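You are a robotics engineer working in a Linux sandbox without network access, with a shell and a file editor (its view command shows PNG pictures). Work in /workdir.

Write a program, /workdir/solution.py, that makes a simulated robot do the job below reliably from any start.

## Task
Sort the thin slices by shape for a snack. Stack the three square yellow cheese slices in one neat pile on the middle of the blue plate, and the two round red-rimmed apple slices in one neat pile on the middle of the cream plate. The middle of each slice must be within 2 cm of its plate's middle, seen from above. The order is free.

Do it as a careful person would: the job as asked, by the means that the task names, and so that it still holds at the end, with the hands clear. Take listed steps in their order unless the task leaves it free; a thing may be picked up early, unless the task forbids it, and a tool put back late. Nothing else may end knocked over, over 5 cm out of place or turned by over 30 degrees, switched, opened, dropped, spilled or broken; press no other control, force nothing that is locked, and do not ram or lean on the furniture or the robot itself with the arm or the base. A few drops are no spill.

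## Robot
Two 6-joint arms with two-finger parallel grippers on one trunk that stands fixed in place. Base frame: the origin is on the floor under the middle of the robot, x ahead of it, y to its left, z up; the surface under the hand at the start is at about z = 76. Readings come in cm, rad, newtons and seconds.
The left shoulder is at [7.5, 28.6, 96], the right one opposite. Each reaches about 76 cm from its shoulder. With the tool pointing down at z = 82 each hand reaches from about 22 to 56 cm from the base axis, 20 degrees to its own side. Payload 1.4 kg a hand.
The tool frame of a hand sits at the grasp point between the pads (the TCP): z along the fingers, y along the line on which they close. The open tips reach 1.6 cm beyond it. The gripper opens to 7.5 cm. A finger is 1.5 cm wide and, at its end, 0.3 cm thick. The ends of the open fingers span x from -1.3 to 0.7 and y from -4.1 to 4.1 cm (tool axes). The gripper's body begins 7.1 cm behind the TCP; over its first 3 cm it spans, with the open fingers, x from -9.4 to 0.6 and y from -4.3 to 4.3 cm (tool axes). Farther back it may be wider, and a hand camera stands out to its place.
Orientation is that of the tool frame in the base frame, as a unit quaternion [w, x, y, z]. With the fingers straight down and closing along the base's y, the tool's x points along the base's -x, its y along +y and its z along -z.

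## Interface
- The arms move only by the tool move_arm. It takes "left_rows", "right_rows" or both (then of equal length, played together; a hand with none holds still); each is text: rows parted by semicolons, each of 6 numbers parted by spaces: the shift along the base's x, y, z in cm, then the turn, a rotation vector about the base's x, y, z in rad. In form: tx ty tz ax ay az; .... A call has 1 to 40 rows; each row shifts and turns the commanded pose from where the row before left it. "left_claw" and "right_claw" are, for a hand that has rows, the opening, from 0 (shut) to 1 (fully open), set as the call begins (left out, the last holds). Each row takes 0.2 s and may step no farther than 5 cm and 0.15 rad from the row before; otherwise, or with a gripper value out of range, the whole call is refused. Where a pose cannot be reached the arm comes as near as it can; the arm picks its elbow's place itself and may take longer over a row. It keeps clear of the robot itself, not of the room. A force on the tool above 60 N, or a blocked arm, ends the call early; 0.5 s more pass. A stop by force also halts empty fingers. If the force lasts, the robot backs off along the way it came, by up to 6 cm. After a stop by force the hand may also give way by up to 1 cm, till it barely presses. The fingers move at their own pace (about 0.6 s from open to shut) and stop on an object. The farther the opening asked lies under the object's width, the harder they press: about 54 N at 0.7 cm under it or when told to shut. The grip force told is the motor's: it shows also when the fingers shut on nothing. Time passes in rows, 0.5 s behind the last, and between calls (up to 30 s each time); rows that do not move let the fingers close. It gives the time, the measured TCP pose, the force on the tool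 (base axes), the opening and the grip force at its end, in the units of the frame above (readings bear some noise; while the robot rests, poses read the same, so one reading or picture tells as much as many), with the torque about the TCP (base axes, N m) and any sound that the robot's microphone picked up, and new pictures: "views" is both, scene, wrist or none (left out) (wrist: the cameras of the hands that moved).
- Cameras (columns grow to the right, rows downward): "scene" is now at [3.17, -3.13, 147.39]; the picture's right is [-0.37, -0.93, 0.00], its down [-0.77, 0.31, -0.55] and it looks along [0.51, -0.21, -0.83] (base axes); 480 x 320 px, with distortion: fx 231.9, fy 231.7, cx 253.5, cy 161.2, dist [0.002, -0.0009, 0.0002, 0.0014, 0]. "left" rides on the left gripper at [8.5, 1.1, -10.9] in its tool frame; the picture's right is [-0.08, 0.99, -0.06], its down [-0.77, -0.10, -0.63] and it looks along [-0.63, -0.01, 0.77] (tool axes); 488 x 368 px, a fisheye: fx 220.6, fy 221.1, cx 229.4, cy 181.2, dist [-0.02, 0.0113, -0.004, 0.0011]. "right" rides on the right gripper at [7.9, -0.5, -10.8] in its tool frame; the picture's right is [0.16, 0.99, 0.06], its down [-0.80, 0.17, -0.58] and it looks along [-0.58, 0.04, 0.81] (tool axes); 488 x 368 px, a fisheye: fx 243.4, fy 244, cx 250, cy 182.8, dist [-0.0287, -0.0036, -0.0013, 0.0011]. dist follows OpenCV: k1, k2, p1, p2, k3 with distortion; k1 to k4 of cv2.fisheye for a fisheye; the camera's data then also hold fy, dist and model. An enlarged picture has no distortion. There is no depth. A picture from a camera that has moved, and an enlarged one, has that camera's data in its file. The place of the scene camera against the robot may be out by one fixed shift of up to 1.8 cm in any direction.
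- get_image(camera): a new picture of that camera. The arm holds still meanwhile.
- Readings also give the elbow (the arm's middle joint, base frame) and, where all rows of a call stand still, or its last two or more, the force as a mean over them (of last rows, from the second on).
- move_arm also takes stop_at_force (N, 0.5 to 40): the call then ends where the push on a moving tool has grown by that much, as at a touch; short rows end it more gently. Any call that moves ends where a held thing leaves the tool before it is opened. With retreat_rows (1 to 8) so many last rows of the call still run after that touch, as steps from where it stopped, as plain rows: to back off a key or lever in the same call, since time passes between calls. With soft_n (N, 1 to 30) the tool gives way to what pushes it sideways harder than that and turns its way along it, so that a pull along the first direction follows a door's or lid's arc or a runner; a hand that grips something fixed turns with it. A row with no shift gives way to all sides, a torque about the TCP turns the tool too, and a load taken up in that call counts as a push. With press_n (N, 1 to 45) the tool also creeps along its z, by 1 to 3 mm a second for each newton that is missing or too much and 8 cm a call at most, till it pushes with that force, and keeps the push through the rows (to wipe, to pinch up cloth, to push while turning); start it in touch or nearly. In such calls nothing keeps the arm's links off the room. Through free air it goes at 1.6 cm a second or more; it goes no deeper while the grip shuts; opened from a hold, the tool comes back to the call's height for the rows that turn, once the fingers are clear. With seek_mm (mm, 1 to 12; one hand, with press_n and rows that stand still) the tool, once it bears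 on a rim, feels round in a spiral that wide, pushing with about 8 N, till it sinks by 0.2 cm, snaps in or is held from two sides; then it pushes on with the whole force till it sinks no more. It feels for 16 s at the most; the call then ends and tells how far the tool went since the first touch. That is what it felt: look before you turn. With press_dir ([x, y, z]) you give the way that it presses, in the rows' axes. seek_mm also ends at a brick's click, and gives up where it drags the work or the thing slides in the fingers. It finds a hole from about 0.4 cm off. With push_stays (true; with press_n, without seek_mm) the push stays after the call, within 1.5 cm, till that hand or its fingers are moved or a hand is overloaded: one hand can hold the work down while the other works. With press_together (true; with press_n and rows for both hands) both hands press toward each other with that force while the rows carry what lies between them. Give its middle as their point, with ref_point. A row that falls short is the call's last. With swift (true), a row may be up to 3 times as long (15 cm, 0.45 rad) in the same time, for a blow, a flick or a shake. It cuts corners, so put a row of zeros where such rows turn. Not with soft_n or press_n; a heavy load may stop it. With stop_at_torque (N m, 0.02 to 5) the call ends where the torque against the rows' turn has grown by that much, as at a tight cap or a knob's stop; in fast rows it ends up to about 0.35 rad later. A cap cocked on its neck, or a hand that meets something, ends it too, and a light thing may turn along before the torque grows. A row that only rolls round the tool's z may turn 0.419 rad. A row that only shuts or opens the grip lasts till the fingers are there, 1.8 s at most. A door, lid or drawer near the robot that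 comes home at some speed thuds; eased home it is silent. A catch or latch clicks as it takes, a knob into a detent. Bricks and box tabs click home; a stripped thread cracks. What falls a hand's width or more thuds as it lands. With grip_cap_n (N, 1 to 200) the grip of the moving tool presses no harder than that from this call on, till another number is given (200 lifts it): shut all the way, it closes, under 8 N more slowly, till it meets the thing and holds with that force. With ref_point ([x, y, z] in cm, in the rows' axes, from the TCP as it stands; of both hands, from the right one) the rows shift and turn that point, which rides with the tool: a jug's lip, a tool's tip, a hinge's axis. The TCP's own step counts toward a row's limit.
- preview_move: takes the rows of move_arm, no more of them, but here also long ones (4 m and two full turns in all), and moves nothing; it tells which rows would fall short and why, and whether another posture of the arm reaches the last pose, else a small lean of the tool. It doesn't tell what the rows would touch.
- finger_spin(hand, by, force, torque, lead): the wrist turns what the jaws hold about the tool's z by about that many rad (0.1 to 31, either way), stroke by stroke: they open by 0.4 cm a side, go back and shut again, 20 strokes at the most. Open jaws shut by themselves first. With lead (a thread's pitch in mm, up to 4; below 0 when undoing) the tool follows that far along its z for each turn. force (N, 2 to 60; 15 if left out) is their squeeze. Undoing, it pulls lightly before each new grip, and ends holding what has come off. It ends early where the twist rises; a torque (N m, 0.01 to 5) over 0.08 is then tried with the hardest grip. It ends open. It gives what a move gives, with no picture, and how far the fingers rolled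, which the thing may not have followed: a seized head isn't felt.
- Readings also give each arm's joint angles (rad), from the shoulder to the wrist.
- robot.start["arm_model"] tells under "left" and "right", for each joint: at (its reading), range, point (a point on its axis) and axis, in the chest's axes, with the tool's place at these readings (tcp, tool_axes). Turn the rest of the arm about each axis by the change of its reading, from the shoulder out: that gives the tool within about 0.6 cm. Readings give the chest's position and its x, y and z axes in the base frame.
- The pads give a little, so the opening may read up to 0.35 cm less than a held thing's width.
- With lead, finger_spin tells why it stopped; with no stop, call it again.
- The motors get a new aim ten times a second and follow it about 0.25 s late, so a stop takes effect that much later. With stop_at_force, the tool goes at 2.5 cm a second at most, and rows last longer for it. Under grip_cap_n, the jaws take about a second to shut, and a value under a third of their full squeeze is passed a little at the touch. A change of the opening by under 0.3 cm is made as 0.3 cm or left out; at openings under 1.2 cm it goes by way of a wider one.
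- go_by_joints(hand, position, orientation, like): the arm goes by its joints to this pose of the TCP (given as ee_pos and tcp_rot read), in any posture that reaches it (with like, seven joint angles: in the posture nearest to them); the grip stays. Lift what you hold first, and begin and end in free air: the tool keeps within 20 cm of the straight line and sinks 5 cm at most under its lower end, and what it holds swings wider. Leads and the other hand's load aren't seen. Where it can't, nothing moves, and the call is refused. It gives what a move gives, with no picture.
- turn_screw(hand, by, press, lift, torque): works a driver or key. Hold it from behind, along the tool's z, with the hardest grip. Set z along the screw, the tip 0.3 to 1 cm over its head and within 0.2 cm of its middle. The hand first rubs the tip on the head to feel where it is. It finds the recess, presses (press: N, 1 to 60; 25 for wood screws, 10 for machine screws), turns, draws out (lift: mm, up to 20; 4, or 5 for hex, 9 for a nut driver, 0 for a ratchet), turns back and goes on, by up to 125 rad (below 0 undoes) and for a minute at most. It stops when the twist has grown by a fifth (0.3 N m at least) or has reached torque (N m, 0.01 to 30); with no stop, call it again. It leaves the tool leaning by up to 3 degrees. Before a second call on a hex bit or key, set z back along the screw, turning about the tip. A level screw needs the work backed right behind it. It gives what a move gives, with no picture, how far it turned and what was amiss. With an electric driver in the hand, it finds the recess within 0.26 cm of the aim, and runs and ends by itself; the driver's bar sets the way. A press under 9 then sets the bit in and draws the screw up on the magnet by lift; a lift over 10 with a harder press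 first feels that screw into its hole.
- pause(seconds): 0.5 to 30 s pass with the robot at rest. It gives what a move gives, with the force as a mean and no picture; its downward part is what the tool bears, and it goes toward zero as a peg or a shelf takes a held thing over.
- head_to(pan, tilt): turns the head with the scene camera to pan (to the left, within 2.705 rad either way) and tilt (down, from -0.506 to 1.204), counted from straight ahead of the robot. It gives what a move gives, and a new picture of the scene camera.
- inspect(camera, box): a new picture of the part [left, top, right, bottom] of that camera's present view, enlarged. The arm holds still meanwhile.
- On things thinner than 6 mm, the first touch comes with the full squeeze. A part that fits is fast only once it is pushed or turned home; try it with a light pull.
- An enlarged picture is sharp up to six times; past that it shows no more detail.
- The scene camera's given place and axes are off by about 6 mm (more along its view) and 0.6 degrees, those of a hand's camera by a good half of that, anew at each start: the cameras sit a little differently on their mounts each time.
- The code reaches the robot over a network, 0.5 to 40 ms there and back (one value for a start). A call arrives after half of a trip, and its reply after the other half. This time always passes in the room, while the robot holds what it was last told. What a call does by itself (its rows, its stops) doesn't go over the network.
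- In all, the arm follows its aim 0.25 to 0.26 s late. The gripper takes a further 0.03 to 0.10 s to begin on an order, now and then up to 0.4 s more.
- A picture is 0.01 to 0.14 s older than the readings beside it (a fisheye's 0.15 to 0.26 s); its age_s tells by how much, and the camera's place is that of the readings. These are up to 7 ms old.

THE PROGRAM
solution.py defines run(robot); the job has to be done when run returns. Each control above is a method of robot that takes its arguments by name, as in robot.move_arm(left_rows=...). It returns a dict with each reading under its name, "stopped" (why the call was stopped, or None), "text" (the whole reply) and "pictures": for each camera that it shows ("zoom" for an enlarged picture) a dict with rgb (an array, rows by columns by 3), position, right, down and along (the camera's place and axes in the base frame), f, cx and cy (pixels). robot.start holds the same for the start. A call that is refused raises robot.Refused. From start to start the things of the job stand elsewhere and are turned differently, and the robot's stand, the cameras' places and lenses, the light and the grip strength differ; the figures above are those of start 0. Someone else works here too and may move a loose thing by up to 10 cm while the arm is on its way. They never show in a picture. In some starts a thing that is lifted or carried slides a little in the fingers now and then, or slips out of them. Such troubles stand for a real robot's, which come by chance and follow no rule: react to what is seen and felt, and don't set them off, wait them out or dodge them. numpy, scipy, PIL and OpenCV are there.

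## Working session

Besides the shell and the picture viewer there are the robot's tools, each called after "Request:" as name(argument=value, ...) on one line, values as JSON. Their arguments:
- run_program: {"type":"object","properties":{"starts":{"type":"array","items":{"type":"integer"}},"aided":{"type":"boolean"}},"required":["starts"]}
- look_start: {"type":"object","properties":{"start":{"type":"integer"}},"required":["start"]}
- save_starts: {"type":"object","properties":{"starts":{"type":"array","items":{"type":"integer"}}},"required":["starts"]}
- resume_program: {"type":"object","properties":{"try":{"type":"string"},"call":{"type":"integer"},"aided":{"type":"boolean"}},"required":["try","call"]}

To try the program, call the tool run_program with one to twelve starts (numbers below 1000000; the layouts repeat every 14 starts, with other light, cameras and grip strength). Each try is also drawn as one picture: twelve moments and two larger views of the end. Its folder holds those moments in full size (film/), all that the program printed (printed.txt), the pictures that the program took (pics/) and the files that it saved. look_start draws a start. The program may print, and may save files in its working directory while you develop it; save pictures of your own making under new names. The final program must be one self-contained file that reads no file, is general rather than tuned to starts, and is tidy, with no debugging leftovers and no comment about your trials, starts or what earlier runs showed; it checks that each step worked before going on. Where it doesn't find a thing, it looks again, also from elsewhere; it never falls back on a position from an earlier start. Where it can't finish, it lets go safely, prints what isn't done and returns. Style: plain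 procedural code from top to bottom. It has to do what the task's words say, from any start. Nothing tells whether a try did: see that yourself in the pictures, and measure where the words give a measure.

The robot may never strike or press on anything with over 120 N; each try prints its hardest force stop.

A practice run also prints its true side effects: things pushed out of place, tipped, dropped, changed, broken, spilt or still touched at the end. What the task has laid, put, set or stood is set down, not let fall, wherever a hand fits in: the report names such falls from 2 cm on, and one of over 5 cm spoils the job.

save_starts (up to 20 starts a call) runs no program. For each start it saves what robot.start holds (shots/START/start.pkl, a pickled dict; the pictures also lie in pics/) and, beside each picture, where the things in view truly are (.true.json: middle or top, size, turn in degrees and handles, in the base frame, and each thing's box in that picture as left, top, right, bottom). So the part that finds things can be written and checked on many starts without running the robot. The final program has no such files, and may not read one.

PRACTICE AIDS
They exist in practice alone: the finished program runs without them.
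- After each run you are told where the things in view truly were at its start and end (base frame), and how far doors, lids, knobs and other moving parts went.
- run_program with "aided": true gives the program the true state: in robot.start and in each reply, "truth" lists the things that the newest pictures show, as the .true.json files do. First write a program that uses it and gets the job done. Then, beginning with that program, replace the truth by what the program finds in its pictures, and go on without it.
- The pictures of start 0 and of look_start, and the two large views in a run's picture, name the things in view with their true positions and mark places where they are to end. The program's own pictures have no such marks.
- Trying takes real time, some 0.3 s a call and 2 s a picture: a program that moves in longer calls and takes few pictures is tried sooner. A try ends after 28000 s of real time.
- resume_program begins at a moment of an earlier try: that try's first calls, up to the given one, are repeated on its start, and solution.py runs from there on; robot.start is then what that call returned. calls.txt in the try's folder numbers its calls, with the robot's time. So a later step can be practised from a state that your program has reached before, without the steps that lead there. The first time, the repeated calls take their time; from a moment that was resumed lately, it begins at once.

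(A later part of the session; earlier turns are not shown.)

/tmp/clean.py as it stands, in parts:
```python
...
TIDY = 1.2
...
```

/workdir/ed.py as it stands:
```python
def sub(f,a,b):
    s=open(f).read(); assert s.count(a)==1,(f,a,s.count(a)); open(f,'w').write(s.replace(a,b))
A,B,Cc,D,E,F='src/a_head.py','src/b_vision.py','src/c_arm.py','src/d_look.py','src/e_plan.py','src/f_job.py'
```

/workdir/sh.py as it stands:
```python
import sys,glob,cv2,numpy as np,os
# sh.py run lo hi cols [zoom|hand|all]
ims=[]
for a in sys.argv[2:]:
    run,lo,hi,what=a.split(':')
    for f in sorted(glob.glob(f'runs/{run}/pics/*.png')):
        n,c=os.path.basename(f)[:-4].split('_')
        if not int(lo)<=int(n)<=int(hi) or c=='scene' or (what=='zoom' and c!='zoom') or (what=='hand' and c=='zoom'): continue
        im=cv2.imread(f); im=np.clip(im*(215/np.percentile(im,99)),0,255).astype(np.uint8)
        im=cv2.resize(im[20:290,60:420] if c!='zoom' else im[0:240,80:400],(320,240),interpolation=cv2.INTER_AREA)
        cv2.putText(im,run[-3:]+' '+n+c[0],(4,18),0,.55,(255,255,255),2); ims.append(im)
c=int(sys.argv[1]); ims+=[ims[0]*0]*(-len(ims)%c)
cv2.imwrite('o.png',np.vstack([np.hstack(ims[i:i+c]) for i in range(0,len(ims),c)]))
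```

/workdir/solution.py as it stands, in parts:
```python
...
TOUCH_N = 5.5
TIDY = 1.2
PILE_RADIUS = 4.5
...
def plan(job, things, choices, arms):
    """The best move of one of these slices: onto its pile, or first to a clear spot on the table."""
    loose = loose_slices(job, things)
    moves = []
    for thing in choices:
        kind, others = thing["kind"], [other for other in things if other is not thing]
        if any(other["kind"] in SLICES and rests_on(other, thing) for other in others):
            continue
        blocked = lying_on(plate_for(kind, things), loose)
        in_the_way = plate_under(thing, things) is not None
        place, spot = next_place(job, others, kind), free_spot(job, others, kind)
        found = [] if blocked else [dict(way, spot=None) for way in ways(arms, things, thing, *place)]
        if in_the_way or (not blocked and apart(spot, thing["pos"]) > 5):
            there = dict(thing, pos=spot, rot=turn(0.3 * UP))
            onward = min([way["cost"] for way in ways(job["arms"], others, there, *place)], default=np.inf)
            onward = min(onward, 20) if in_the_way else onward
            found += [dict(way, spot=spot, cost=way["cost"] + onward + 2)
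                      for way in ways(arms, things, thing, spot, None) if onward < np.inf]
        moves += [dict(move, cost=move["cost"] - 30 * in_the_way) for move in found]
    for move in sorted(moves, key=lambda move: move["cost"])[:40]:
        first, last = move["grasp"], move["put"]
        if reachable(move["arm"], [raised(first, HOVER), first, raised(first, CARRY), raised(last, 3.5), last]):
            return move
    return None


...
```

View /workdir/runs/029_start2010/film.png

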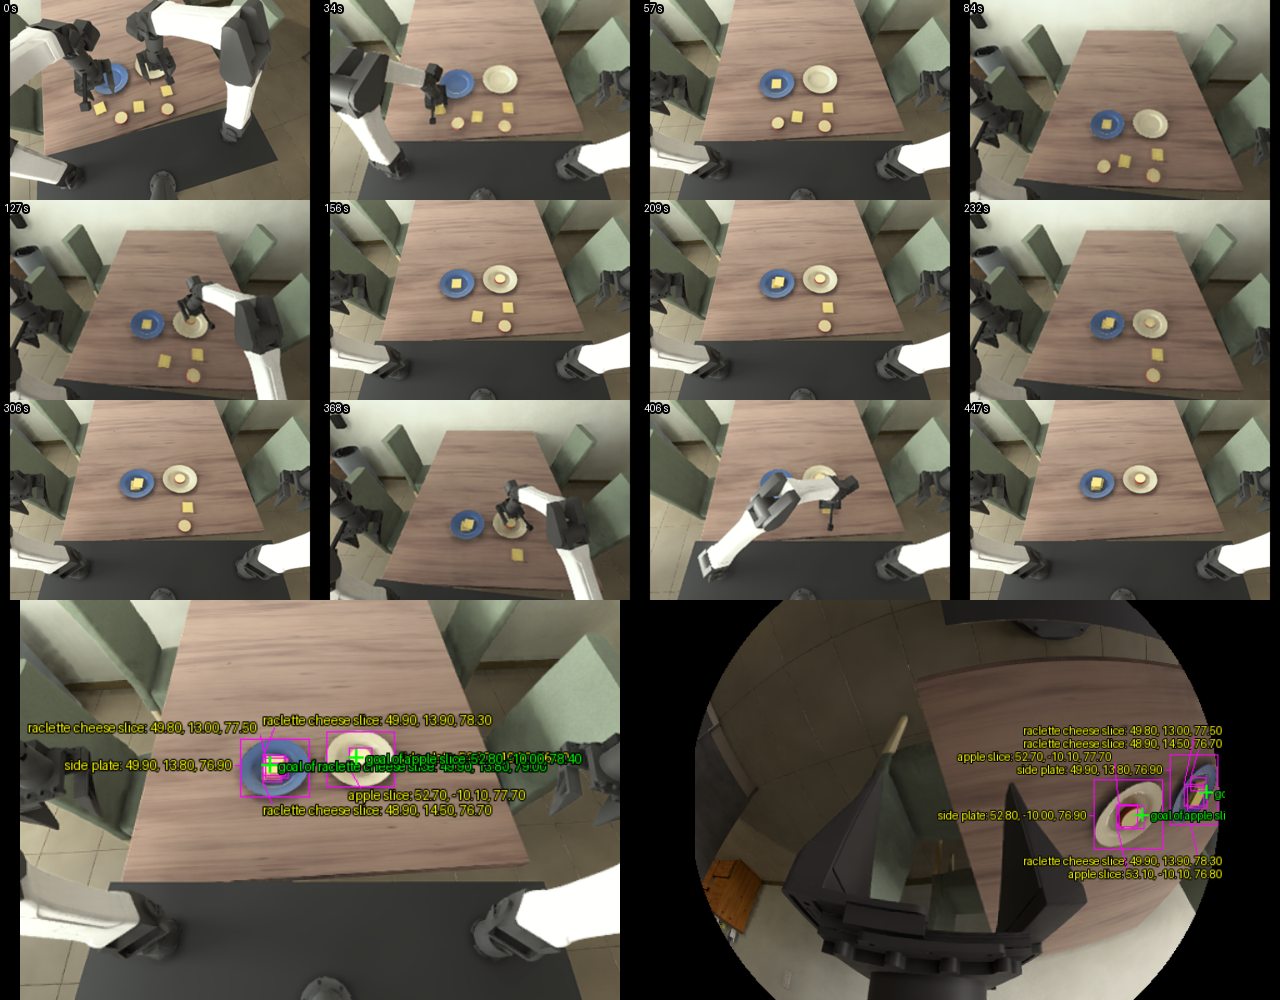

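View /workdir/runs/029_start2007/film.png

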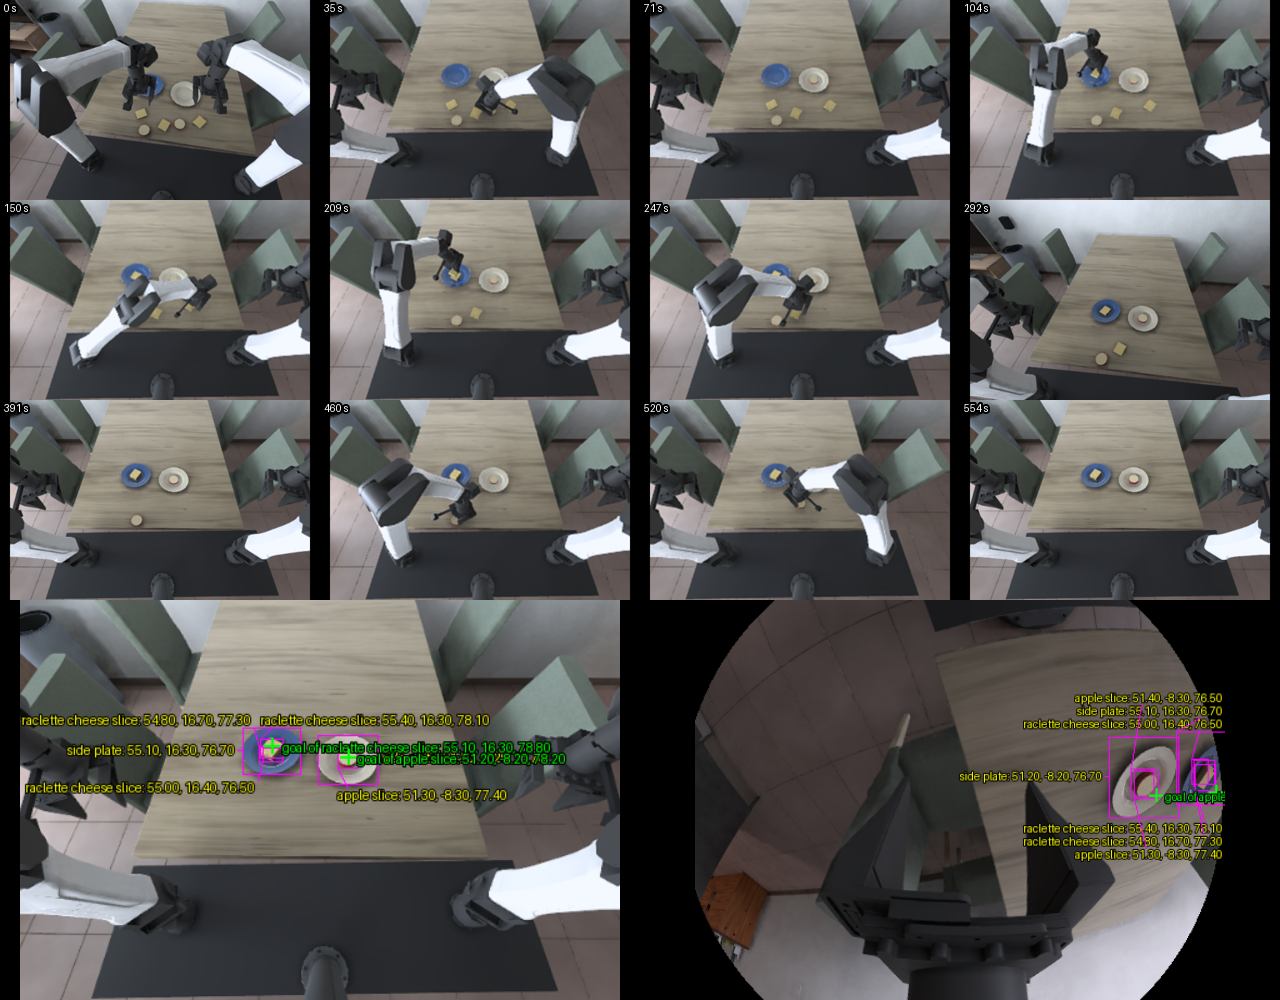

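```bash
cd /workdir && cp solution.py old/solution_029.py && cp -r src old/src_v9 && ls runs/029_start2010/pics | grep png | tr '\n' ' '; echo; awk '{print $2,$3,$4}' runs/029_start2007/calls.txt | head -3; grep -c preview runs/029_start2007/calls.txt; head -5 runs/029_start2010/calls.txt | cut -c1-200; ls runs/029_start2010/film
```

```text
000_left.png 000_right.png 000_scene.png 004_scene.png 005_zoom.png 009_left.png 015_left.png 021_left.png 025_left.png 040_scene.png 041_zoom.png 042_scene.png 043_zoom.png 044_scene.png 045_zoom.png 046_scene.png 047_zoom.png 051_left.png 053_left.png 063_right.png 069_right.png 071_right.png 081_right.png 085_right.png 092_right.png 098_right.png 108_right.png 113_scene.png 114_zoom.png 117_left.png 123_left.png 130_left.png 132_left.png 134_left.png 138_left.png 152_scene.png 153_zoom.png 154_scene.png 155_zoom.png 156_scene.png 157_zoom.png 158_scene.png 159_zoom.png 162_left.png 164_left.png 169_left.png 175_left.png 180_left.png 187_left.png 196_left.png 199_left.png 206_left.png 209_left.png 224_scene.png 225_zoom.png 226_scene.png 227_zoom.png 228_scene.png 229_zoom.png 230_scene.png 231_zoom.png 234_left.png 236_left.png 241_right.png 246_right.png 250_right.png 254_right.png 258_right.png 262_right.png 269_right.png 273_scene.png 274_zoom.png 277_left.png 282_left.png 286_left.png 290_left.png 295_left.png 299_left.png 311_left.png 315_scene.png 316_zoom.png 
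4.2 s move_arm
8.6 s move_arm
9.8 s head_to
149
1 4.2 s move_arm
2 9.0 s move_arm
3 10.2 s head_to
4 10.2 s inspect
5 13.1 s preview_move
00_0s.png
01_34s.png
02_57s.png
03_84s.png
04_127s.png
05_156s.png
06_209s.png
07_232s.png
08_306s.png
09_368s.png
10_406s.png
11_447s.png
```

```bash
cd /workdir && for d in runs/029_start* runs/025_start*; do echo -n "$d: "; awk '{ if ($4=="preview_move") {n++} else { if (n>2) printf "%d@%s(%ss) ", n, $1, $2; n=0 } } END {print ""}' $d/calls.txt; done; ls runs/029_start2007/pics | grep png | tr '\n' ' '
```

```text
runs/029_start2000: 
runs/029_start2001: 
runs/029_start2002: 
runs/029_start2003: 
runs/029_start2004: 
runs/029_start2005: 
runs/029_start2006: 
runs/029_start2007: 13@166(242.0s) 29@240(318.8s) 11@296(400.3s) 29@327(404.9s) 11@342(422.0s) 27@371(426.7s) 14@389(441.5s) 
runs/029_start2008: 
runs/029_start2009: 
runs/029_start2010: 
runs/029_start2011: 
runs/025_start140: 
runs/025_start141: 
runs/025_start142: 3@130(207.3s) 
runs/025_start143: 
runs/025_start144: 
runs/025_start145: 32@83(92.7s) 33@123(117.7s) 30@155(122.1s) 
runs/025_start146: 13@125(184.0s) 11@138(189.4s) 12@152(192.8s) 
runs/025_start147: 
runs/025_start148: 
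runs/025_start149: 
runs/025_start150: 
runs/025_start151: 
000_left.png 000_right.png 000_scene.png 004_scene.png 005_zoom.png 009_right.png 017_right.png 023_right.png 027_right.png 032_right.png 037_right.png 047_right.png 053_scene.png 054_zoom.png 058_left.png 064_left.png 070_left.png 074_left.png 079_left.png 085_left.png 094_left.png 099_scene.png 100_zoom.png 105_left.png 110_left.png 115_left.png 118_left.png 122_left.png 132_left.png 136_left.png 146_left.png 151_left.png 154_left.png 160_left.png 165_left.png 175_left.png 180_scene.png 181_zoom.png 196_left.png 202_left.png 206_left.png 211_left.png 215_left.png 228_scene.png 229_zoom.png 230_scene.png 231_zoom.png 232_scene.png 233_zoom.png 234_scene.png 235_zoom.png 238_left.png 243_right.png 275_scene.png 276_zoom.png 279_left.png 284_left.png 286_left.png 291_left.png 294_left.png 299_left.png 304_left.png 313_left.png 319_scene.png 320_zoom.png 333_right.png 366_scene.png 367_zoom.png 380_right.png 410_scene.png 411_zoom.png 427_left.png 432_left.png 437_left.png 440_left.png 445_left.png 449_left.png 459_left.png 464_scene.png 465_zoom.png 468_right.png 474_right.png 478_right.png 481_right.png 487_right.png 493_right.png 501_right.png 506_scene.png 507_zoom.png 
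```

```bash
cd /workdir && python sh.py 5 029_start2010:25:53:hand 029_start2010:138:236:hand 029_start2010:290:316:all
```

```text
(no output)
```

View /workdir/o.png

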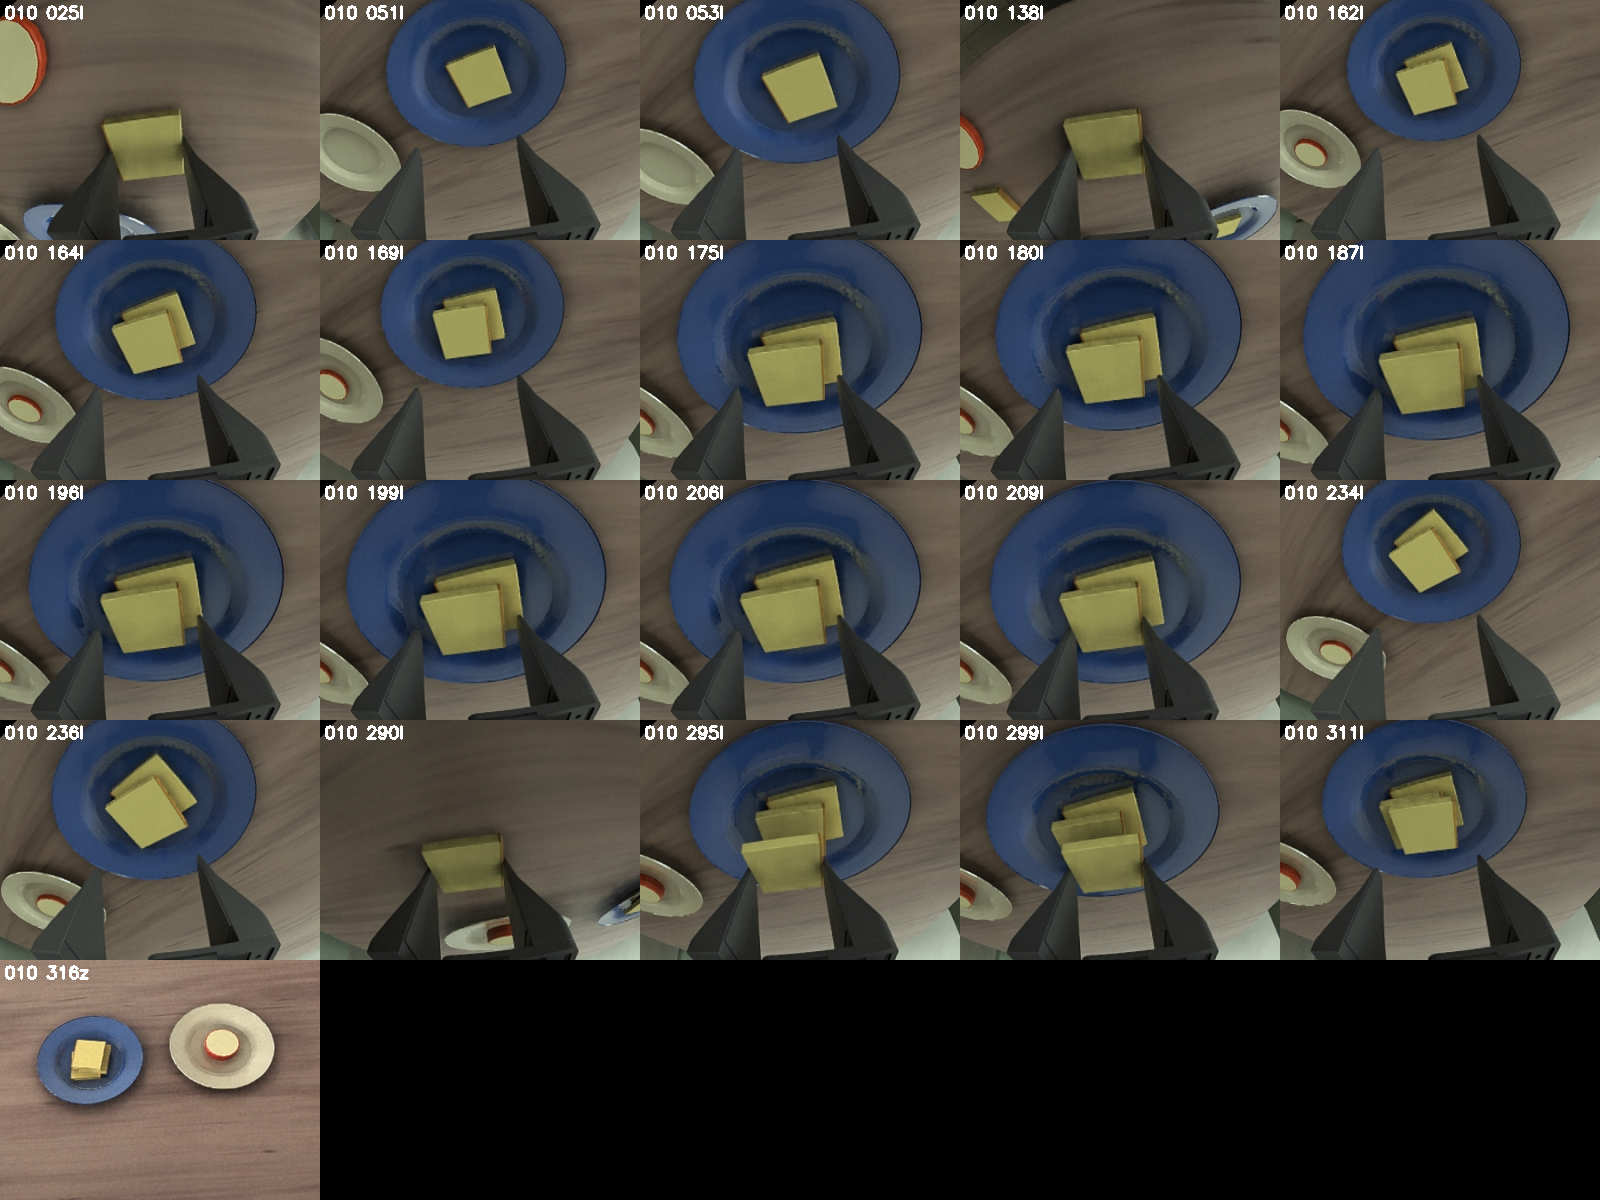

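```bash
cd /workdir && python - <<'EOF'
import glob,re,numpy as np
d={'cheese':[],'apple':[]}
for f in sorted(glob.glob('runs/02[0-7]*/printed.txt')):
    for l in open(f):
        m=re.match(r' TIDY (\w+) (\w+) \[(.*?)\]',l)
        if m:
            v=np.array(m[3].split(),float); r=np.hypot(*v[:2]); d[m[2]].append(r)
            if r>0.6: print(f,l.strip(),'%.2f'%r)
for k in d: print(k,len(d[k]),np.percentile(d[k],[50,75,90,95]).round(2))
EOF
grep -h "preview" runs/026_start145/printed.txt | cut -c1-220 | sed -E 's/[0-9.]+/N/g' | sort | uniq -c | sort -rn | head
```

```text
runs/020_start17/printed.txt TIDY False apple [-4.04  0.32  1.98] yaw 1 4.05
runs/020_start17/printed.txt TIDY False apple [-4.02  0.33  1.95] yaw 1 4.03
runs/020_start17/printed.txt TIDY True cheese [0.27 0.67 1.51] yaw 30 0.72
runs/021_start19/printed.txt TIDY True apple [ 0.65 -0.45  1.36] yaw 0 0.79
runs/021_start20/printed.txt TIDY False apple [ 2.75 -0.2   1.17] yaw 180 2.76
runs/021_start20/printed.txt TIDY False apple [-3.4   0.27  1.71] yaw 175 3.41
runs/021_start20/printed.txt TIDY False apple [ 2.74 -0.21  1.2 ] yaw 180 2.75
runs/021_start20/printed.txt TIDY False apple [-3.35  0.29  1.61] yaw 174 3.36
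runs/021_start20/printed.txt TIDY False apple [ 2.76 -0.21  1.2 ] yaw 0 2.77
runs/021_start20/printed.txt TIDY False apple [ 2.77 -0.21  1.21] yaw 0 2.78
runs/021_start20/printed.txt TIDY False cheese [-1.13  0.42  1.49] yaw 160 1.21
runs/021_start20/printed.txt TIDY True cheese [-1.08  0.42  1.38] yaw 160 1.16
runs/021_start21/printed.txt TIDY True apple [ 0.5  -0.72  1.32] yaw 180 0.88
runs/021_start21/printed.txt TIDY False cheese [1.33 2.55 2.06] yaw 153 2.88
runs/021_start21/printed.txt TIDY False cheese [1.48 2.54 1.97] yaw 153 2.94
runs/021_start21/printed.txt TIDY False cheese [1.07 2.62 2.12] yaw 152 2.83
runs/021_start21/printed.txt TIDY False cheese [1.57 2.56 1.91] yaw 153 3.00
runs/021_start21/printed.txt TIDY False cheese [1.5  2.55 1.89] yaw 153 2.96
runs/021_start21/printed.txt TIDY False cheese [1.53 2.55 1.92] yaw 153 2.97
runs/021_start21/printed.txt TIDY False cheese [1.49 2.56 1.89] yaw 153 2.96
runs/021_start21/printed.txt TIDY False cheese [1.62 2.56 1.86] yaw 153 3.03
runs/021_start22/printed.txt TIDY False cheese [-2.24 -3.53  2.47] yaw 178 4.18
runs/021_start22/printed.txt TIDY False cheese [-2.36 -3.44  2.66] yaw 179 4.17
runs/021_start22/printed.txt TIDY True cheese [-0.7   0.42  3.86] yaw 2 0.82
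runs/021_start22/printed.txt TIDY False apple [-3.99  0.74  2.31] yaw 180 4.06
runs/021_start22/printed.txt TIDY False apple [-4.01  0.74  2.36] yaw 180 4.08
runs/021_start22/printed.txt TIDY True cheese [-0.46  0.43  3.8 ] yaw 1 0.63
runs/021_start23/printed.txt TIDY False apple [-2.29  0.96  1.35] yaw 0 2.48
runs/021_start23/printed.txt TIDY False apple [-2.28  0.96  1.35] yaw 180 2.47
runs/021_start23/printed.txt TIDY True cheese [0.92 0.34 1.12] yaw 162 0.98
runs/021_start23/printed.txt TIDY False cheese [-0.79 -2.67  2.54] yaw 78 2.78
runs/021_start23/printed.txt TIDY False cheese [-0.72 -2.67  2.6 ] yaw 77 2.77
runs/026_start147/printed.txt TIDY True cheese [-0.84  0.05  3.54] yaw 75 0.84
runs/026_start149/printed.txt TIDY True apple [0.64 0.08 1.31] yaw 150 0.64
runs/026_start149/printed.txt TIDY True apple [ 0.65 -0.03  1.94] yaw 150 0.65
runs/027_start1002/printed.txt TIDY True apple [0.61 0.19 1.33] yaw 120 0.64
runs/027_start1006/printed.txt TIDY True cheese [-0.14  0.65  2.24] yaw 149 0.66
runs/027_start1006/printed.txt TIDY False cheese [-2.33  0.16  3.23] yaw 61 2.34
runs/027_start1006/printed.txt TIDY False cheese [-1.77 -0.2   3.01] yaw 60 1.78
runs/027_start1008/printed.txt TIDY False cheese [-1.93 -1.56  1.98] yaw 134 2.48
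runs/027_start1008/printed.txt TIDY False cheese [-1.69 -1.93  2.19] yaw 134 2.57
runs/027_start1008/printed.txt TIDY False cheese [-1.6  -1.43  2.2 ] yaw 134 2.15
runs/027_start1008/printed.txt TIDY False cheese [-1.88 -1.76  2.29] yaw 134 2.58
runs/027_start1008/printed.txt TIDY False cheese [-1.85 -1.76  2.34] yaw 134 2.55
runs/027_start1008/printed.txt TIDY False cheese [-1.73 -1.89  2.23] yaw 134 2.56
runs/027_start1009/printed.txt TIDY True apple [0.65 0.26 2.11] yaw 135 0.70
runs/027_start1009/printed.txt TIDY True cheese [-0.57  0.46  2.72] yaw 87 0.73
cheese 141 [0.26 0.48 2.56 2.94]
apple 81 [0.2  0.4  2.76 3.41]
     58    preview right hand would fall short: row N (row N: the arm would meet the robot's body; short by N cm and N rad; another posture of the arm reaches the last pose)
      4    preview right hand would fall short: row N, N (row N: the arm would meet the robot's body; short by N cm and N rad; another posture of the arm reaches the last pose)
      1    preview right hand would fall short: row N, N, N (row N: the arm would meet the robot's body; short by N cm and N rad; another posture of the arm reaches the last pose)
```

```bash
cd /workdir && cat > /tmp/e2.py <<'EOF'
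from ed import *
sub(A, 'TIDY = 1.2', 'TIDY = 0.9')
sub(E, 'sorted(moves, key=lambda move: move["cost"])[:40]:', 'sorted(moves, key=lambda move: move["cost"]):')
EOF
PYTHONPATH=. python /tmp/e2.py && cat src/*.py > solution.py && python -c "import solution" && diff old/solution_029.py solution.py
```

```text
66c66
< TIDY = 1.2
---
> TIDY = 0.9
935c935
<     for move in sorted(moves, key=lambda move: move["cost"])[:40]:
---
>     for move in sorted(moves, key=lambda move: move["cost"]):
```

Request:
run_program(starts=[3000,3001,3002,3003,3004,3005,3006,3007,3008,3009,3010,3011])

```text
start 3000: the program ran to its end; ended at 550 s after 344 calls; force stops 0; side effects: none; picture: runs/030_start3000/film.png
truly, at the start (base frame, cm): raclette cheese slice middle [29.9, 30.4, 76.4], turned 14.0 degrees; side plate middle [54.4, 19.8, 77.1], turned 76.0 degrees; raclette cheese slice middle [29.3, 5.0, 76.4], turned 136.0 degrees; raclette cheese slice middle [39.2, -16.2, 76.4], turned -12.0 degrees; apple slice middle [25.5, 14.7, 76.5], turned 58.0 degrees; side plate middle [53.1, -4.7, 77.1], turned -163.0 degrees; apple slice middle [33.4, -5.8, 76.5], turned -85.0 degrees
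truly, at the end (base frame, cm): raclette cheese slice middle [55.1, 19.3, 77.7], turned -34.0 degrees; side plate middle [54.4, 19.8, 77.1], turned 76.0 degrees; raclette cheese slice middle [54.8, 19.6, 76.9], turned 147.0 degrees; raclette cheese slice middle [54.7, 19.8, 78.5], turned -35.0 degrees; apple slice middle [53.2, -4.9, 77.9], turned -2.0 degrees; side plate middle [53.1, -4.7, 77.1], turned -163.0 degrees; apple slice middle [53.2, -4.8, 77.0], turned -99.0 degrees
The right hand has lost its apple slice.
The left hand has lost its cheese slice.
The left hand has lost its cheese slice.
Done: 3 cheese slices are piled on the blue plate.
Done: 2 apple slices are piled on the cream plate.

start 3001: the program ran to its end; ended at 380 s after 301 calls; force stops 0; side effects: none; picture: runs/030_start3001/film.png
truly, at the start (base frame, cm): raclette cheese slice middle [34.3, 17.4, 76.0], turned 119.0 degrees; side plate middle [55.1, 16.3, 76.7], turned -79.0 degrees; raclette cheese slice middle [28.9, 3.1, 76.0], turned -24.0 degrees; raclette cheese slice middle [33.4, -16.9, 76.0], turned -41.0 degrees; apple slice middle [24.7, 13.7, 76.0], turned -66.0 degrees; side plate middle [51.2, -8.2, 76.7], turned -175.0 degrees; apple slice middle [30.6, -5.6, 76.0], turned -102.0 degrees
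truly, at the end (base frame, cm): raclette cheese slice middle [55.0, 16.2, 76.5], turned 152.0 degrees; side plate middle [55.1, 16.3, 76.7], turned -79.0 degrees; raclette cheese slice middle [54.9, 16.3, 78.1], turned 60.0 degrees; raclette cheese slice middle [55.5, 16.4, 77.3], turned -29.0 degrees; apple slice middle [51.2, -8.3, 77.4], turned -43.0 degrees; side plate middle [51.2, -8.2, 76.7], turned -175.0 degrees; apple slice middle [51.2, -8.3, 76.5], turned -118.0 degrees
Done: 3 cheese slices are piled on the blue plate.
Done: 2 apple slices are piled on the cream plate.

start 3002: the program ran to its end; ended at 402 s after 256 calls; force stops 0; side effects: none; picture: runs/030_start3002/film.png
truly, at the start (base frame, cm): raclette cheese slice middle [30.8, 14.5, 77.3], turned -178.0 degrees; side plate middle [48.3, 9.3, 78.0], turned 161.0 degrees; raclette cheese slice middle [20.1, -8.1, 77.3], turned -5.0 degrees; raclette cheese slice middle [35.8, -24.7, 77.3], turned 59.0 degrees; apple slice middle [27.5, 4.4, 77.4], turned 174.0 degrees; side plate middle [50.0, -14.3, 78.0], turned -179.0 degrees; apple slice middle [27.7, -14.6, 77.4], turned 165.0 degrees
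truly, at the end (base frame, cm): raclette cheese slice middle [48.5, 9.5, 77.8], turned -166.0 degrees; side plate middle [48.3, 9.3, 78.0], turned 161.0 degrees; raclette cheese slice middle [48.1, 9.7, 79.4], turned 15.0 degrees; raclette cheese slice middle [47.8, 9.3, 78.6], turned 14.0 degrees; apple slice middle [50.0, -14.4, 77.9], turned 144.0 degrees; side plate middle [50.0, -14.3, 78.0], turned -179.0 degrees; apple slice middle [49.9, -14.3, 78.8], turned 164.0 degrees
The left hand has lost its cheese slice.
Done: 3 cheese slices are piled on the blue plate.
Done: 2 apple slices are piled on the cream plate.

start 3003: the program ran to its end; ended at 369 s after 217 calls; force stops 0; side effects: none; picture: runs/030_start3003/film.png
truly, at the start (base frame, cm): raclette cheese slice middle [36.1, 32.6, 76.7], turned -20.0 degrees; side plate middle [58.9, 17.2, 77.4], turned -167.0 degrees; raclette cheese slice middle [27.6, 4.9, 76.7], turned -178.0 degrees; raclette cheese slice middle [35.8, -12.1, 76.7], turned 174.0 degrees; apple slice middle [26.3, 23.3, 76.7], turned 21.0 degrees; side plate middle [52.3, -6.0, 77.4], turned 164.0 degrees; apple slice middle [28.4, -3.7, 76.7], turned -38.0 degrees
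truly, at the end (base frame, cm): raclette cheese slice middle [58.9, 17.1, 78.8], turned -105.0 degrees; side plate middle [58.9, 17.2, 77.4], turned -167.0 degrees; raclette cheese slice middle [59.0, 17.4, 77.2], turned -106.0 degrees; raclette cheese slice middle [59.1, 17.3, 78.0], turned -105.0 degrees; apple slice middle [52.5, -5.9, 78.1], turned -23.0 degrees; side plate middle [52.3, -6.0, 77.4], turned 164.0 degrees; apple slice middle [52.4, -5.7, 77.2], turned -83.0 degrees
Done: 3 cheese slices are piled on the blue plate.
Done: 2 apple slices are piled on the cream plate.

start 3004: the program ran to its end; ended at 331 s after 208 calls; force stops 0; side effects: none; picture: runs/030_start3004/film.png
truly, at the start (base frame, cm): raclette cheese slice middle [34.6, 21.2, 76.2], turned -169.0 degrees; side plate middle [49.9, 13.8, 76.9], turned -65.0 degrees; raclette cheese slice middle [30.5, 2.5, 76.2], turned -7.0 degrees; raclette cheese slice middle [35.3, -13.2, 76.2], turned -1.0 degrees; apple slice middle [27.1, 11.8, 76.3], turned 112.0 degrees; side plate middle [52.8, -10.0, 76.9], turned -180.0 degrees; apple slice middle [25.5, -10.8, 76.3], turned -147.0 degrees
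truly, at the end (base frame, cm): raclette cheese slice middle [50.0, 13.8, 76.7], turned 180.0 degrees; side plate middle [49.9, 13.8, 76.9], turned -65.0 degrees; raclette cheese slice middle [50.2, 13.8, 77.5], turned 0.0 degrees; raclette cheese slice middle [50.1, 13.9, 78.3], turned 0.0 degrees; apple slice middle [53.0, -9.8, 76.8], turned 51.0 degrees; side plate middle [52.8, -10.0, 76.9], turned -180.0 degrees; apple slice middle [52.5, -10.2, 77.7], turned 153.0 degrees
Done: 3 cheese slices are piled on the blue plate.
Done: 2 apple slices are piled on the cream plate.

start 3005: the program ran to its end; ended at 499 s after 334 calls; force stops 0; side effects: none; picture: runs/030_start3005/film.png
truly, at the start (base frame, cm): raclette cheese slice middle [33.6, 26.8, 76.7], turned 168.0 degrees; side plate middle [53.4, 17.8, 77.4], turned 107.0 degrees; raclette cheese slice middle [24.5, 3.6, 76.7], turned -174.0 degrees; raclette cheese slice middle [40.4, -21.4, 76.7], turned 51.0 degrees; apple slice middle [28.7, 16.0, 76.7], turned -97.0 degrees; side plate middle [53.3, -3.2, 77.4], turned -174.0 degrees; apple slice middle [33.4, -1.5, 76.7], turned -103.0 degrees
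truly, at the end (base frame, cm): raclette cheese slice middle [53.7, 17.6, 77.2], turned 168.0 degrees; side plate middle [53.4, 17.8, 77.4], turned 107.0 degrees; raclette cheese slice middle [53.4, 17.9, 78.8], turned -102.0 degrees; raclette cheese slice middle [53.9, 17.9, 78.0], turned 78.0 degrees; apple slice middle [53.5, -3.3, 78.1], turned -112.0 degrees; side plate middle [53.3, -3.2, 77.4], turned -174.0 degrees; apple slice middle [53.4, -3.3, 77.2], turned -135.0 degrees
The right hand has lost its cheese slice.
Done: 3 cheese slices are piled on the blue plate.
Done: 2 apple slices are piled on the cream plate.

start 3006: the program ran to its end; ended at 401 s after 266 calls; force stops 0; side effects: none; picture: runs/030_start3006/film.png
truly, at the start (base frame, cm): raclette cheese slice middle [32.6, 15.5, 77.3], turned 110.0 degrees; side plate middle [54.7, 7.6, 78.0], turned 59.0 degrees; raclette cheese slice middle [32.5, -2.1, 77.3], turned 156.0 degrees; raclette cheese slice middle [30.2, -16.8, 77.3], turned 97.0 degrees; apple slice middle [28.8, 7.3, 77.4], turned -40.0 degrees; side plate middle [45.4, -15.6, 78.0], turned 175.0 degrees; apple slice middle [22.9, -10.6, 77.4], turned -107.0 degrees
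truly, at the end (base frame, cm): raclette cheese slice middle [54.7, 7.6, 78.6], turned 152.0 degrees; side plate middle [54.7, 7.6, 78.0], turned 59.0 degrees; raclette cheese slice middle [55.3, 7.2, 77.8], turned 151.0 degrees; raclette cheese slice middle [54.5, 7.6, 79.4], turned 151.0 degrees; apple slice middle [45.5, -15.8, 77.9], turned -56.0 degrees; side plate middle [45.4, -15.6, 78.0], turned 175.0 degrees; apple slice middle [45.4, -15.8, 78.8], turned -63.0 degrees
Done: 3 cheese slices are piled on the blue plate.
Done: 2 apple slices are piled on the cream plate.

start 3007: the program ran to its end; ended at 370 s after 242 calls; force stops 0; side effects: none; picture: runs/030_start3007/film.png
truly, at the start (base frame, cm): raclette cheese slice middle [42.3, 21.7, 76.9], turned 153.0 degrees; side plate middle [57.5, 12.1, 77.6], turned 179.0 degrees; raclette cheese slice middle [34.1, 7.6, 76.9], turned 61.0 degrees; raclette cheese slice middle [39.9, -17.7, 76.9], turned -96.0 degrees; apple slice middle [42.2, 11.5, 76.9], turned -165.0 degrees; side plate middle [54.7, -10.2, 77.6], turned 166.0 degrees; apple slice middle [40.5, -6.6, 76.9], turned -165.0 degrees
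truly, at the end (base frame, cm): raclette cheese slice middle [57.5, 12.0, 77.4], turned 164.0 degrees; side plate middle [57.6, 12.1, 77.6], turned 179.0 degrees; raclette cheese slice middle [57.8, 12.1, 78.2], turned 74.0 degrees; raclette cheese slice middle [57.9, 12.0, 79.0], turned -105.0 degrees; apple slice middle [54.7, -10.2, 78.3], turned -180.0 degrees; side plate middle [54.7, -10.2, 77.6], turned 166.0 degrees; apple slice middle [54.6, -10.2, 77.4], turned -161.0 degrees
Done: 3 cheese slices are piled on the blue plate.
Done: 2 apple slices are piled on the cream plate.

start 3008: the program ran to its end; ended at 403 s after 255 calls; force stops 0; side effects: none; picture: runs/030_start3008/film.png
truly, at the start (base frame, cm): raclette cheese slice middle [47.2, 20.5, 76.3], turned 24.0 degrees; side plate middle [58.3, 2.6, 77.0], turned -169.0 degrees; raclette cheese slice middle [31.9, -5.9, 76.3], turned 30.0 degrees; raclette cheese slice middle [39.5, -28.0, 76.3], turned 102.0 degrees; apple slice middle [42.6, 4.3, 76.4], turned -30.0 degrees; side plate middle [56.0, -21.1, 77.0], turned 176.0 degrees; apple slice middle [34.4, -16.2, 76.4], turned 147.0 degrees
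truly, at the end (base frame, cm): raclette cheese slice middle [58.3, 2.8, 77.6], turned 56.0 degrees; side plate middle [58.3, 2.6, 77.0], turned -169.0 degrees; raclette cheese slice middle [57.7, 3.0, 76.8], turned 58.0 degrees; raclette cheese slice middle [58.6, 2.8, 78.4], turned 55.0 degrees; apple slice middle [56.0, -21.1, 76.9], turned -31.0 degrees; side plate middle [56.0, -21.1, 77.0], turned 176.0 degrees; apple slice middle [56.2, -21.1, 77.8], turned 133.0 degrees
Done: 3 cheese slices are piled on the blue plate.
Done: 2 apple slices are piled on the cream plate.

start 3009: the program ran to its end; ended at 387 s after 253 calls; force stops 0; side effects: none; picture: runs/030_start3009/film.png
truly, at the start (base frame, cm): raclette cheese slice middle [32.3, 11.7, 76.3], turned -100.0 degrees; side plate middle [47.2, 8.0, 77.0], turned -1.0 degrees; raclette cheese slice middle [27.8, -2.6, 76.3], turned -56.0 degrees; raclette cheese slice middle [31.6, -24.6, 76.3], turned 51.0 degrees; apple slice middle [24.7, 10.9, 76.3], turned -37.0 degrees; side plate middle [48.8, -13.3, 77.0], turned -178.0 degrees; apple slice middle [34.2, -15.0, 76.3], turned 0.0 degrees
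truly, at the end (base frame, cm): raclette cheese slice middle [47.2, 8.2, 77.6], turned -45.0 degrees; side plate middle [47.2, 8.0, 77.0], turned -1.0 degrees; raclette cheese slice middle [47.5, 8.0, 76.8], turned -45.0 degrees; raclette cheese slice middle [47.2, 8.0, 78.4], turned 135.0 degrees; apple slice middle [48.7, -13.4, 77.7], turned -52.0 degrees; side plate middle [48.8, -13.3, 77.0], turned -178.0 degrees; apple slice middle [48.6, -13.1, 76.8], turned 0.0 degrees
The left hand has lost its cheese slice.
Done: 3 cheese slices are piled on the blue plate.
Done: 2 apple slices are piled on the cream plate.

start 3010: the program ran to its end; ended at 697 s after 444 calls; force stops 0; side effects: none; picture: runs/030_start3010/film.png
truly, at the start (base frame, cm): raclette cheese slice middle [34.4, 11.4, 76.4], turned 109.0 degrees; side plate middle [49.6, 6.2, 77.1], turned -176.0 degrees; raclette cheese slice middle [33.8, -5.4, 76.4], turned 169.0 degrees; raclette cheese slice middle [34.3, -24.7, 76.4], turned 157.0 degrees; apple slice middle [25.6, -3.1, 76.4], turned -177.0 degrees; side plate middle [50.5, -18.6, 77.1], turned 178.0 degrees; apple slice middle [34.0, -16.2, 76.4], turned 165.0 degrees
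truly, at the end (base frame, cm): raclette cheese slice middle [49.6, 6.2, 77.7], turned 165.0 degrees; side plate middle [49.6, 6.0, 77.1], turned -177.0 degrees; raclette cheese slice middle [49.6, 6.0, 76.9], turned 165.0 degrees; raclette cheese slice middle [49.7, 6.0, 78.5], turned 164.0 degrees; apple slice middle [50.3, -18.6, 77.8], turned 143.0 degrees; side plate middle [50.5, -18.6, 77.1], turned 178.0 degrees; apple slice middle [50.7, -18.6, 76.9], turned 166.0 degrees
The right hand has lost its apple slice.
The right hand has lost its cheese slice.
Done: 3 cheese slices are piled on the blue plate.
Done: 2 apple slices are piled on the cream plate.

start 3011: the program ran to its end; ended at 352 s after 226 calls; force stops 0; side effects: none; picture: runs/030_start3011/film.png
truly, at the start (base frame, cm): raclette cheese slice middle [31.2, 24.8, 75.6], turned 97.0 degrees; side plate middle [47.0, 13.0, 76.3], turned -93.0 degrees; raclette cheese slice middle [23.9, 4.4, 75.6], turned -7.0 degrees; raclette cheese slice middle [33.0, -22.1, 75.6], turned 63.0 degrees; apple slice middle [24.1, 17.1, 75.7], turned -180.0 degrees; side plate middle [50.6, -9.9, 76.3], turned -164.0 degrees; apple slice middle [29.3, -4.3, 75.7], turned 151.0 degrees
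truly, at the end (base frame, cm): raclette cheese slice middle [47.1, 13.0, 76.1], turned 92.0 degrees; side plate middle [47.0, 13.0, 76.3], turned -93.0 degrees; raclette cheese slice middle [47.1, 13.1, 76.9], turned -88.0 degrees; raclette cheese slice middle [46.8, 12.9, 77.7], turned 93.0 degrees; apple slice middle [50.6, -10.1, 77.1], turned 136.0 degrees; side plate middle [50.6, -9.9, 76.3], turned -164.0 degrees; apple slice middle [50.5, -10.1, 76.2], turned 117.0 degrees
Done: 3 cheese slices are piled on the blue plate.
Done: 2 apple slices are piled on the cream plate.
```

```bash
cd /workdir && cp solution.py old/solution_030.py && cmp solution.py runs/030_start3011/solution.py && python - <<'EOF'
import glob,cv2,numpy as np
ims=[]
for d in sorted(glob.glob('runs/030_start*')):
    im=cv2.imread(sorted(glob.glob(d+'/pics/*_zoom.png'))[-1]); cv2.putText(im,d[-4:],(4,20),0,.7,(255,255,255),2); ims.append(im[:240])
cv2.imwrite('o2.png',np.vstack([np.hstack(ims[i:i+3]) for i in range(0,12,3)]))
EOF
grep -nE "open\(|pickle|truth|imwrite|^import|^from|print\(" solution.py; ls runs/030_start3010/pics | grep png | tr '\n' ' '
```

```text
9:import cv2
10:import numpy as np
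11:from scipy.ndimage import gaussian_filter1d, maximum_filter, uniform_filter1d
12:from scipy.spatial.transform import Rotation
1124:        print(f"The {arm['hand']} hand has lost its {arm['held']['kind']} slice.")
1244:        print("Stopped early:", trouble)
1251:            print(f"Done: {total} {kind} slices are piled on the {PLATE_FOR[kind]} plate.")
1253:            print(f"Not done: no tidy pile of {total} {kind} slices was seen on the {PLATE_FOR[kind]} plate "
000_left.png 000_right.png 000_scene.png 004_scene.png 005_zoom.png 009_right.png 015_right.png 018_right.png 023_right.png 027_right.png 033_right.png 041_right.png 053_right.png 058_scene.png 059_zoom.png 063_right.png 069_right.png 072_right.png 078_right.png 082_right.png 098_scene.png 099_zoom.png 100_scene.png 101_zoom.png 102_scene.png 103_zoom.png 104_scene.png 105_zoom.png 108_right.png 113_right.png 119_right.png 121_right.png 129_right.png 134_right.png 137_right.png 140_right.png 145_right.png 151_right.png 155_right.png 160_right.png 175_right.png 180_scene.png 181_zoom.png 182_scene.png 183_zoom.png 184_scene.png 185_zoom.png 186_scene.png 187_zoom.png 190_right.png 195_right.png 203_right.png 208_right.png 212_right.png 216_right.png 221_right.png 226_right.png 229_right.png 238_right.png 242_scene.png 243_zoom.png 244_scene.png 245_zoom.png 246_scene.png 247_zoom.png 248_scene.png 249_zoom.png 252_left.png 257_left.png 262_left.png 265_left.png 268_left.png 274_left.png 278_left.png 281_left.png 290_left.png 294_scene.png 295_zoom.png 298_left.png 303_left.png 307_left.png 311_left.png 316_left.png 320_left.png 331_left.png 335_scene.png 336_zoom.png 339_right.png 346_right.png 351_right.png 354_right.png 370_scene.png 371_zoom.png 372_scene.png 373_zoom.png 374_scene.png 375_zoom.png 376_scene.png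 377_zoom.png 380_left.png 382_scene.png 383_zoom.png 386_left.png 391_left.png 399_left.png 405_left.png 407_left.png 410_left.png 416_left.png 421_left.png 433_left.png 437_scene.png 438_zoom.png 439_scene.png 440_zoom.png 441_scene.png 442_zoom.png 443_scene.png 444_zoom.png 447_left.png 451_left.png 456_left.png 459_left.png 463_left.png 468_left.png 473_left.png 481_left.png 486_scene.png 487_zoom.png 
```

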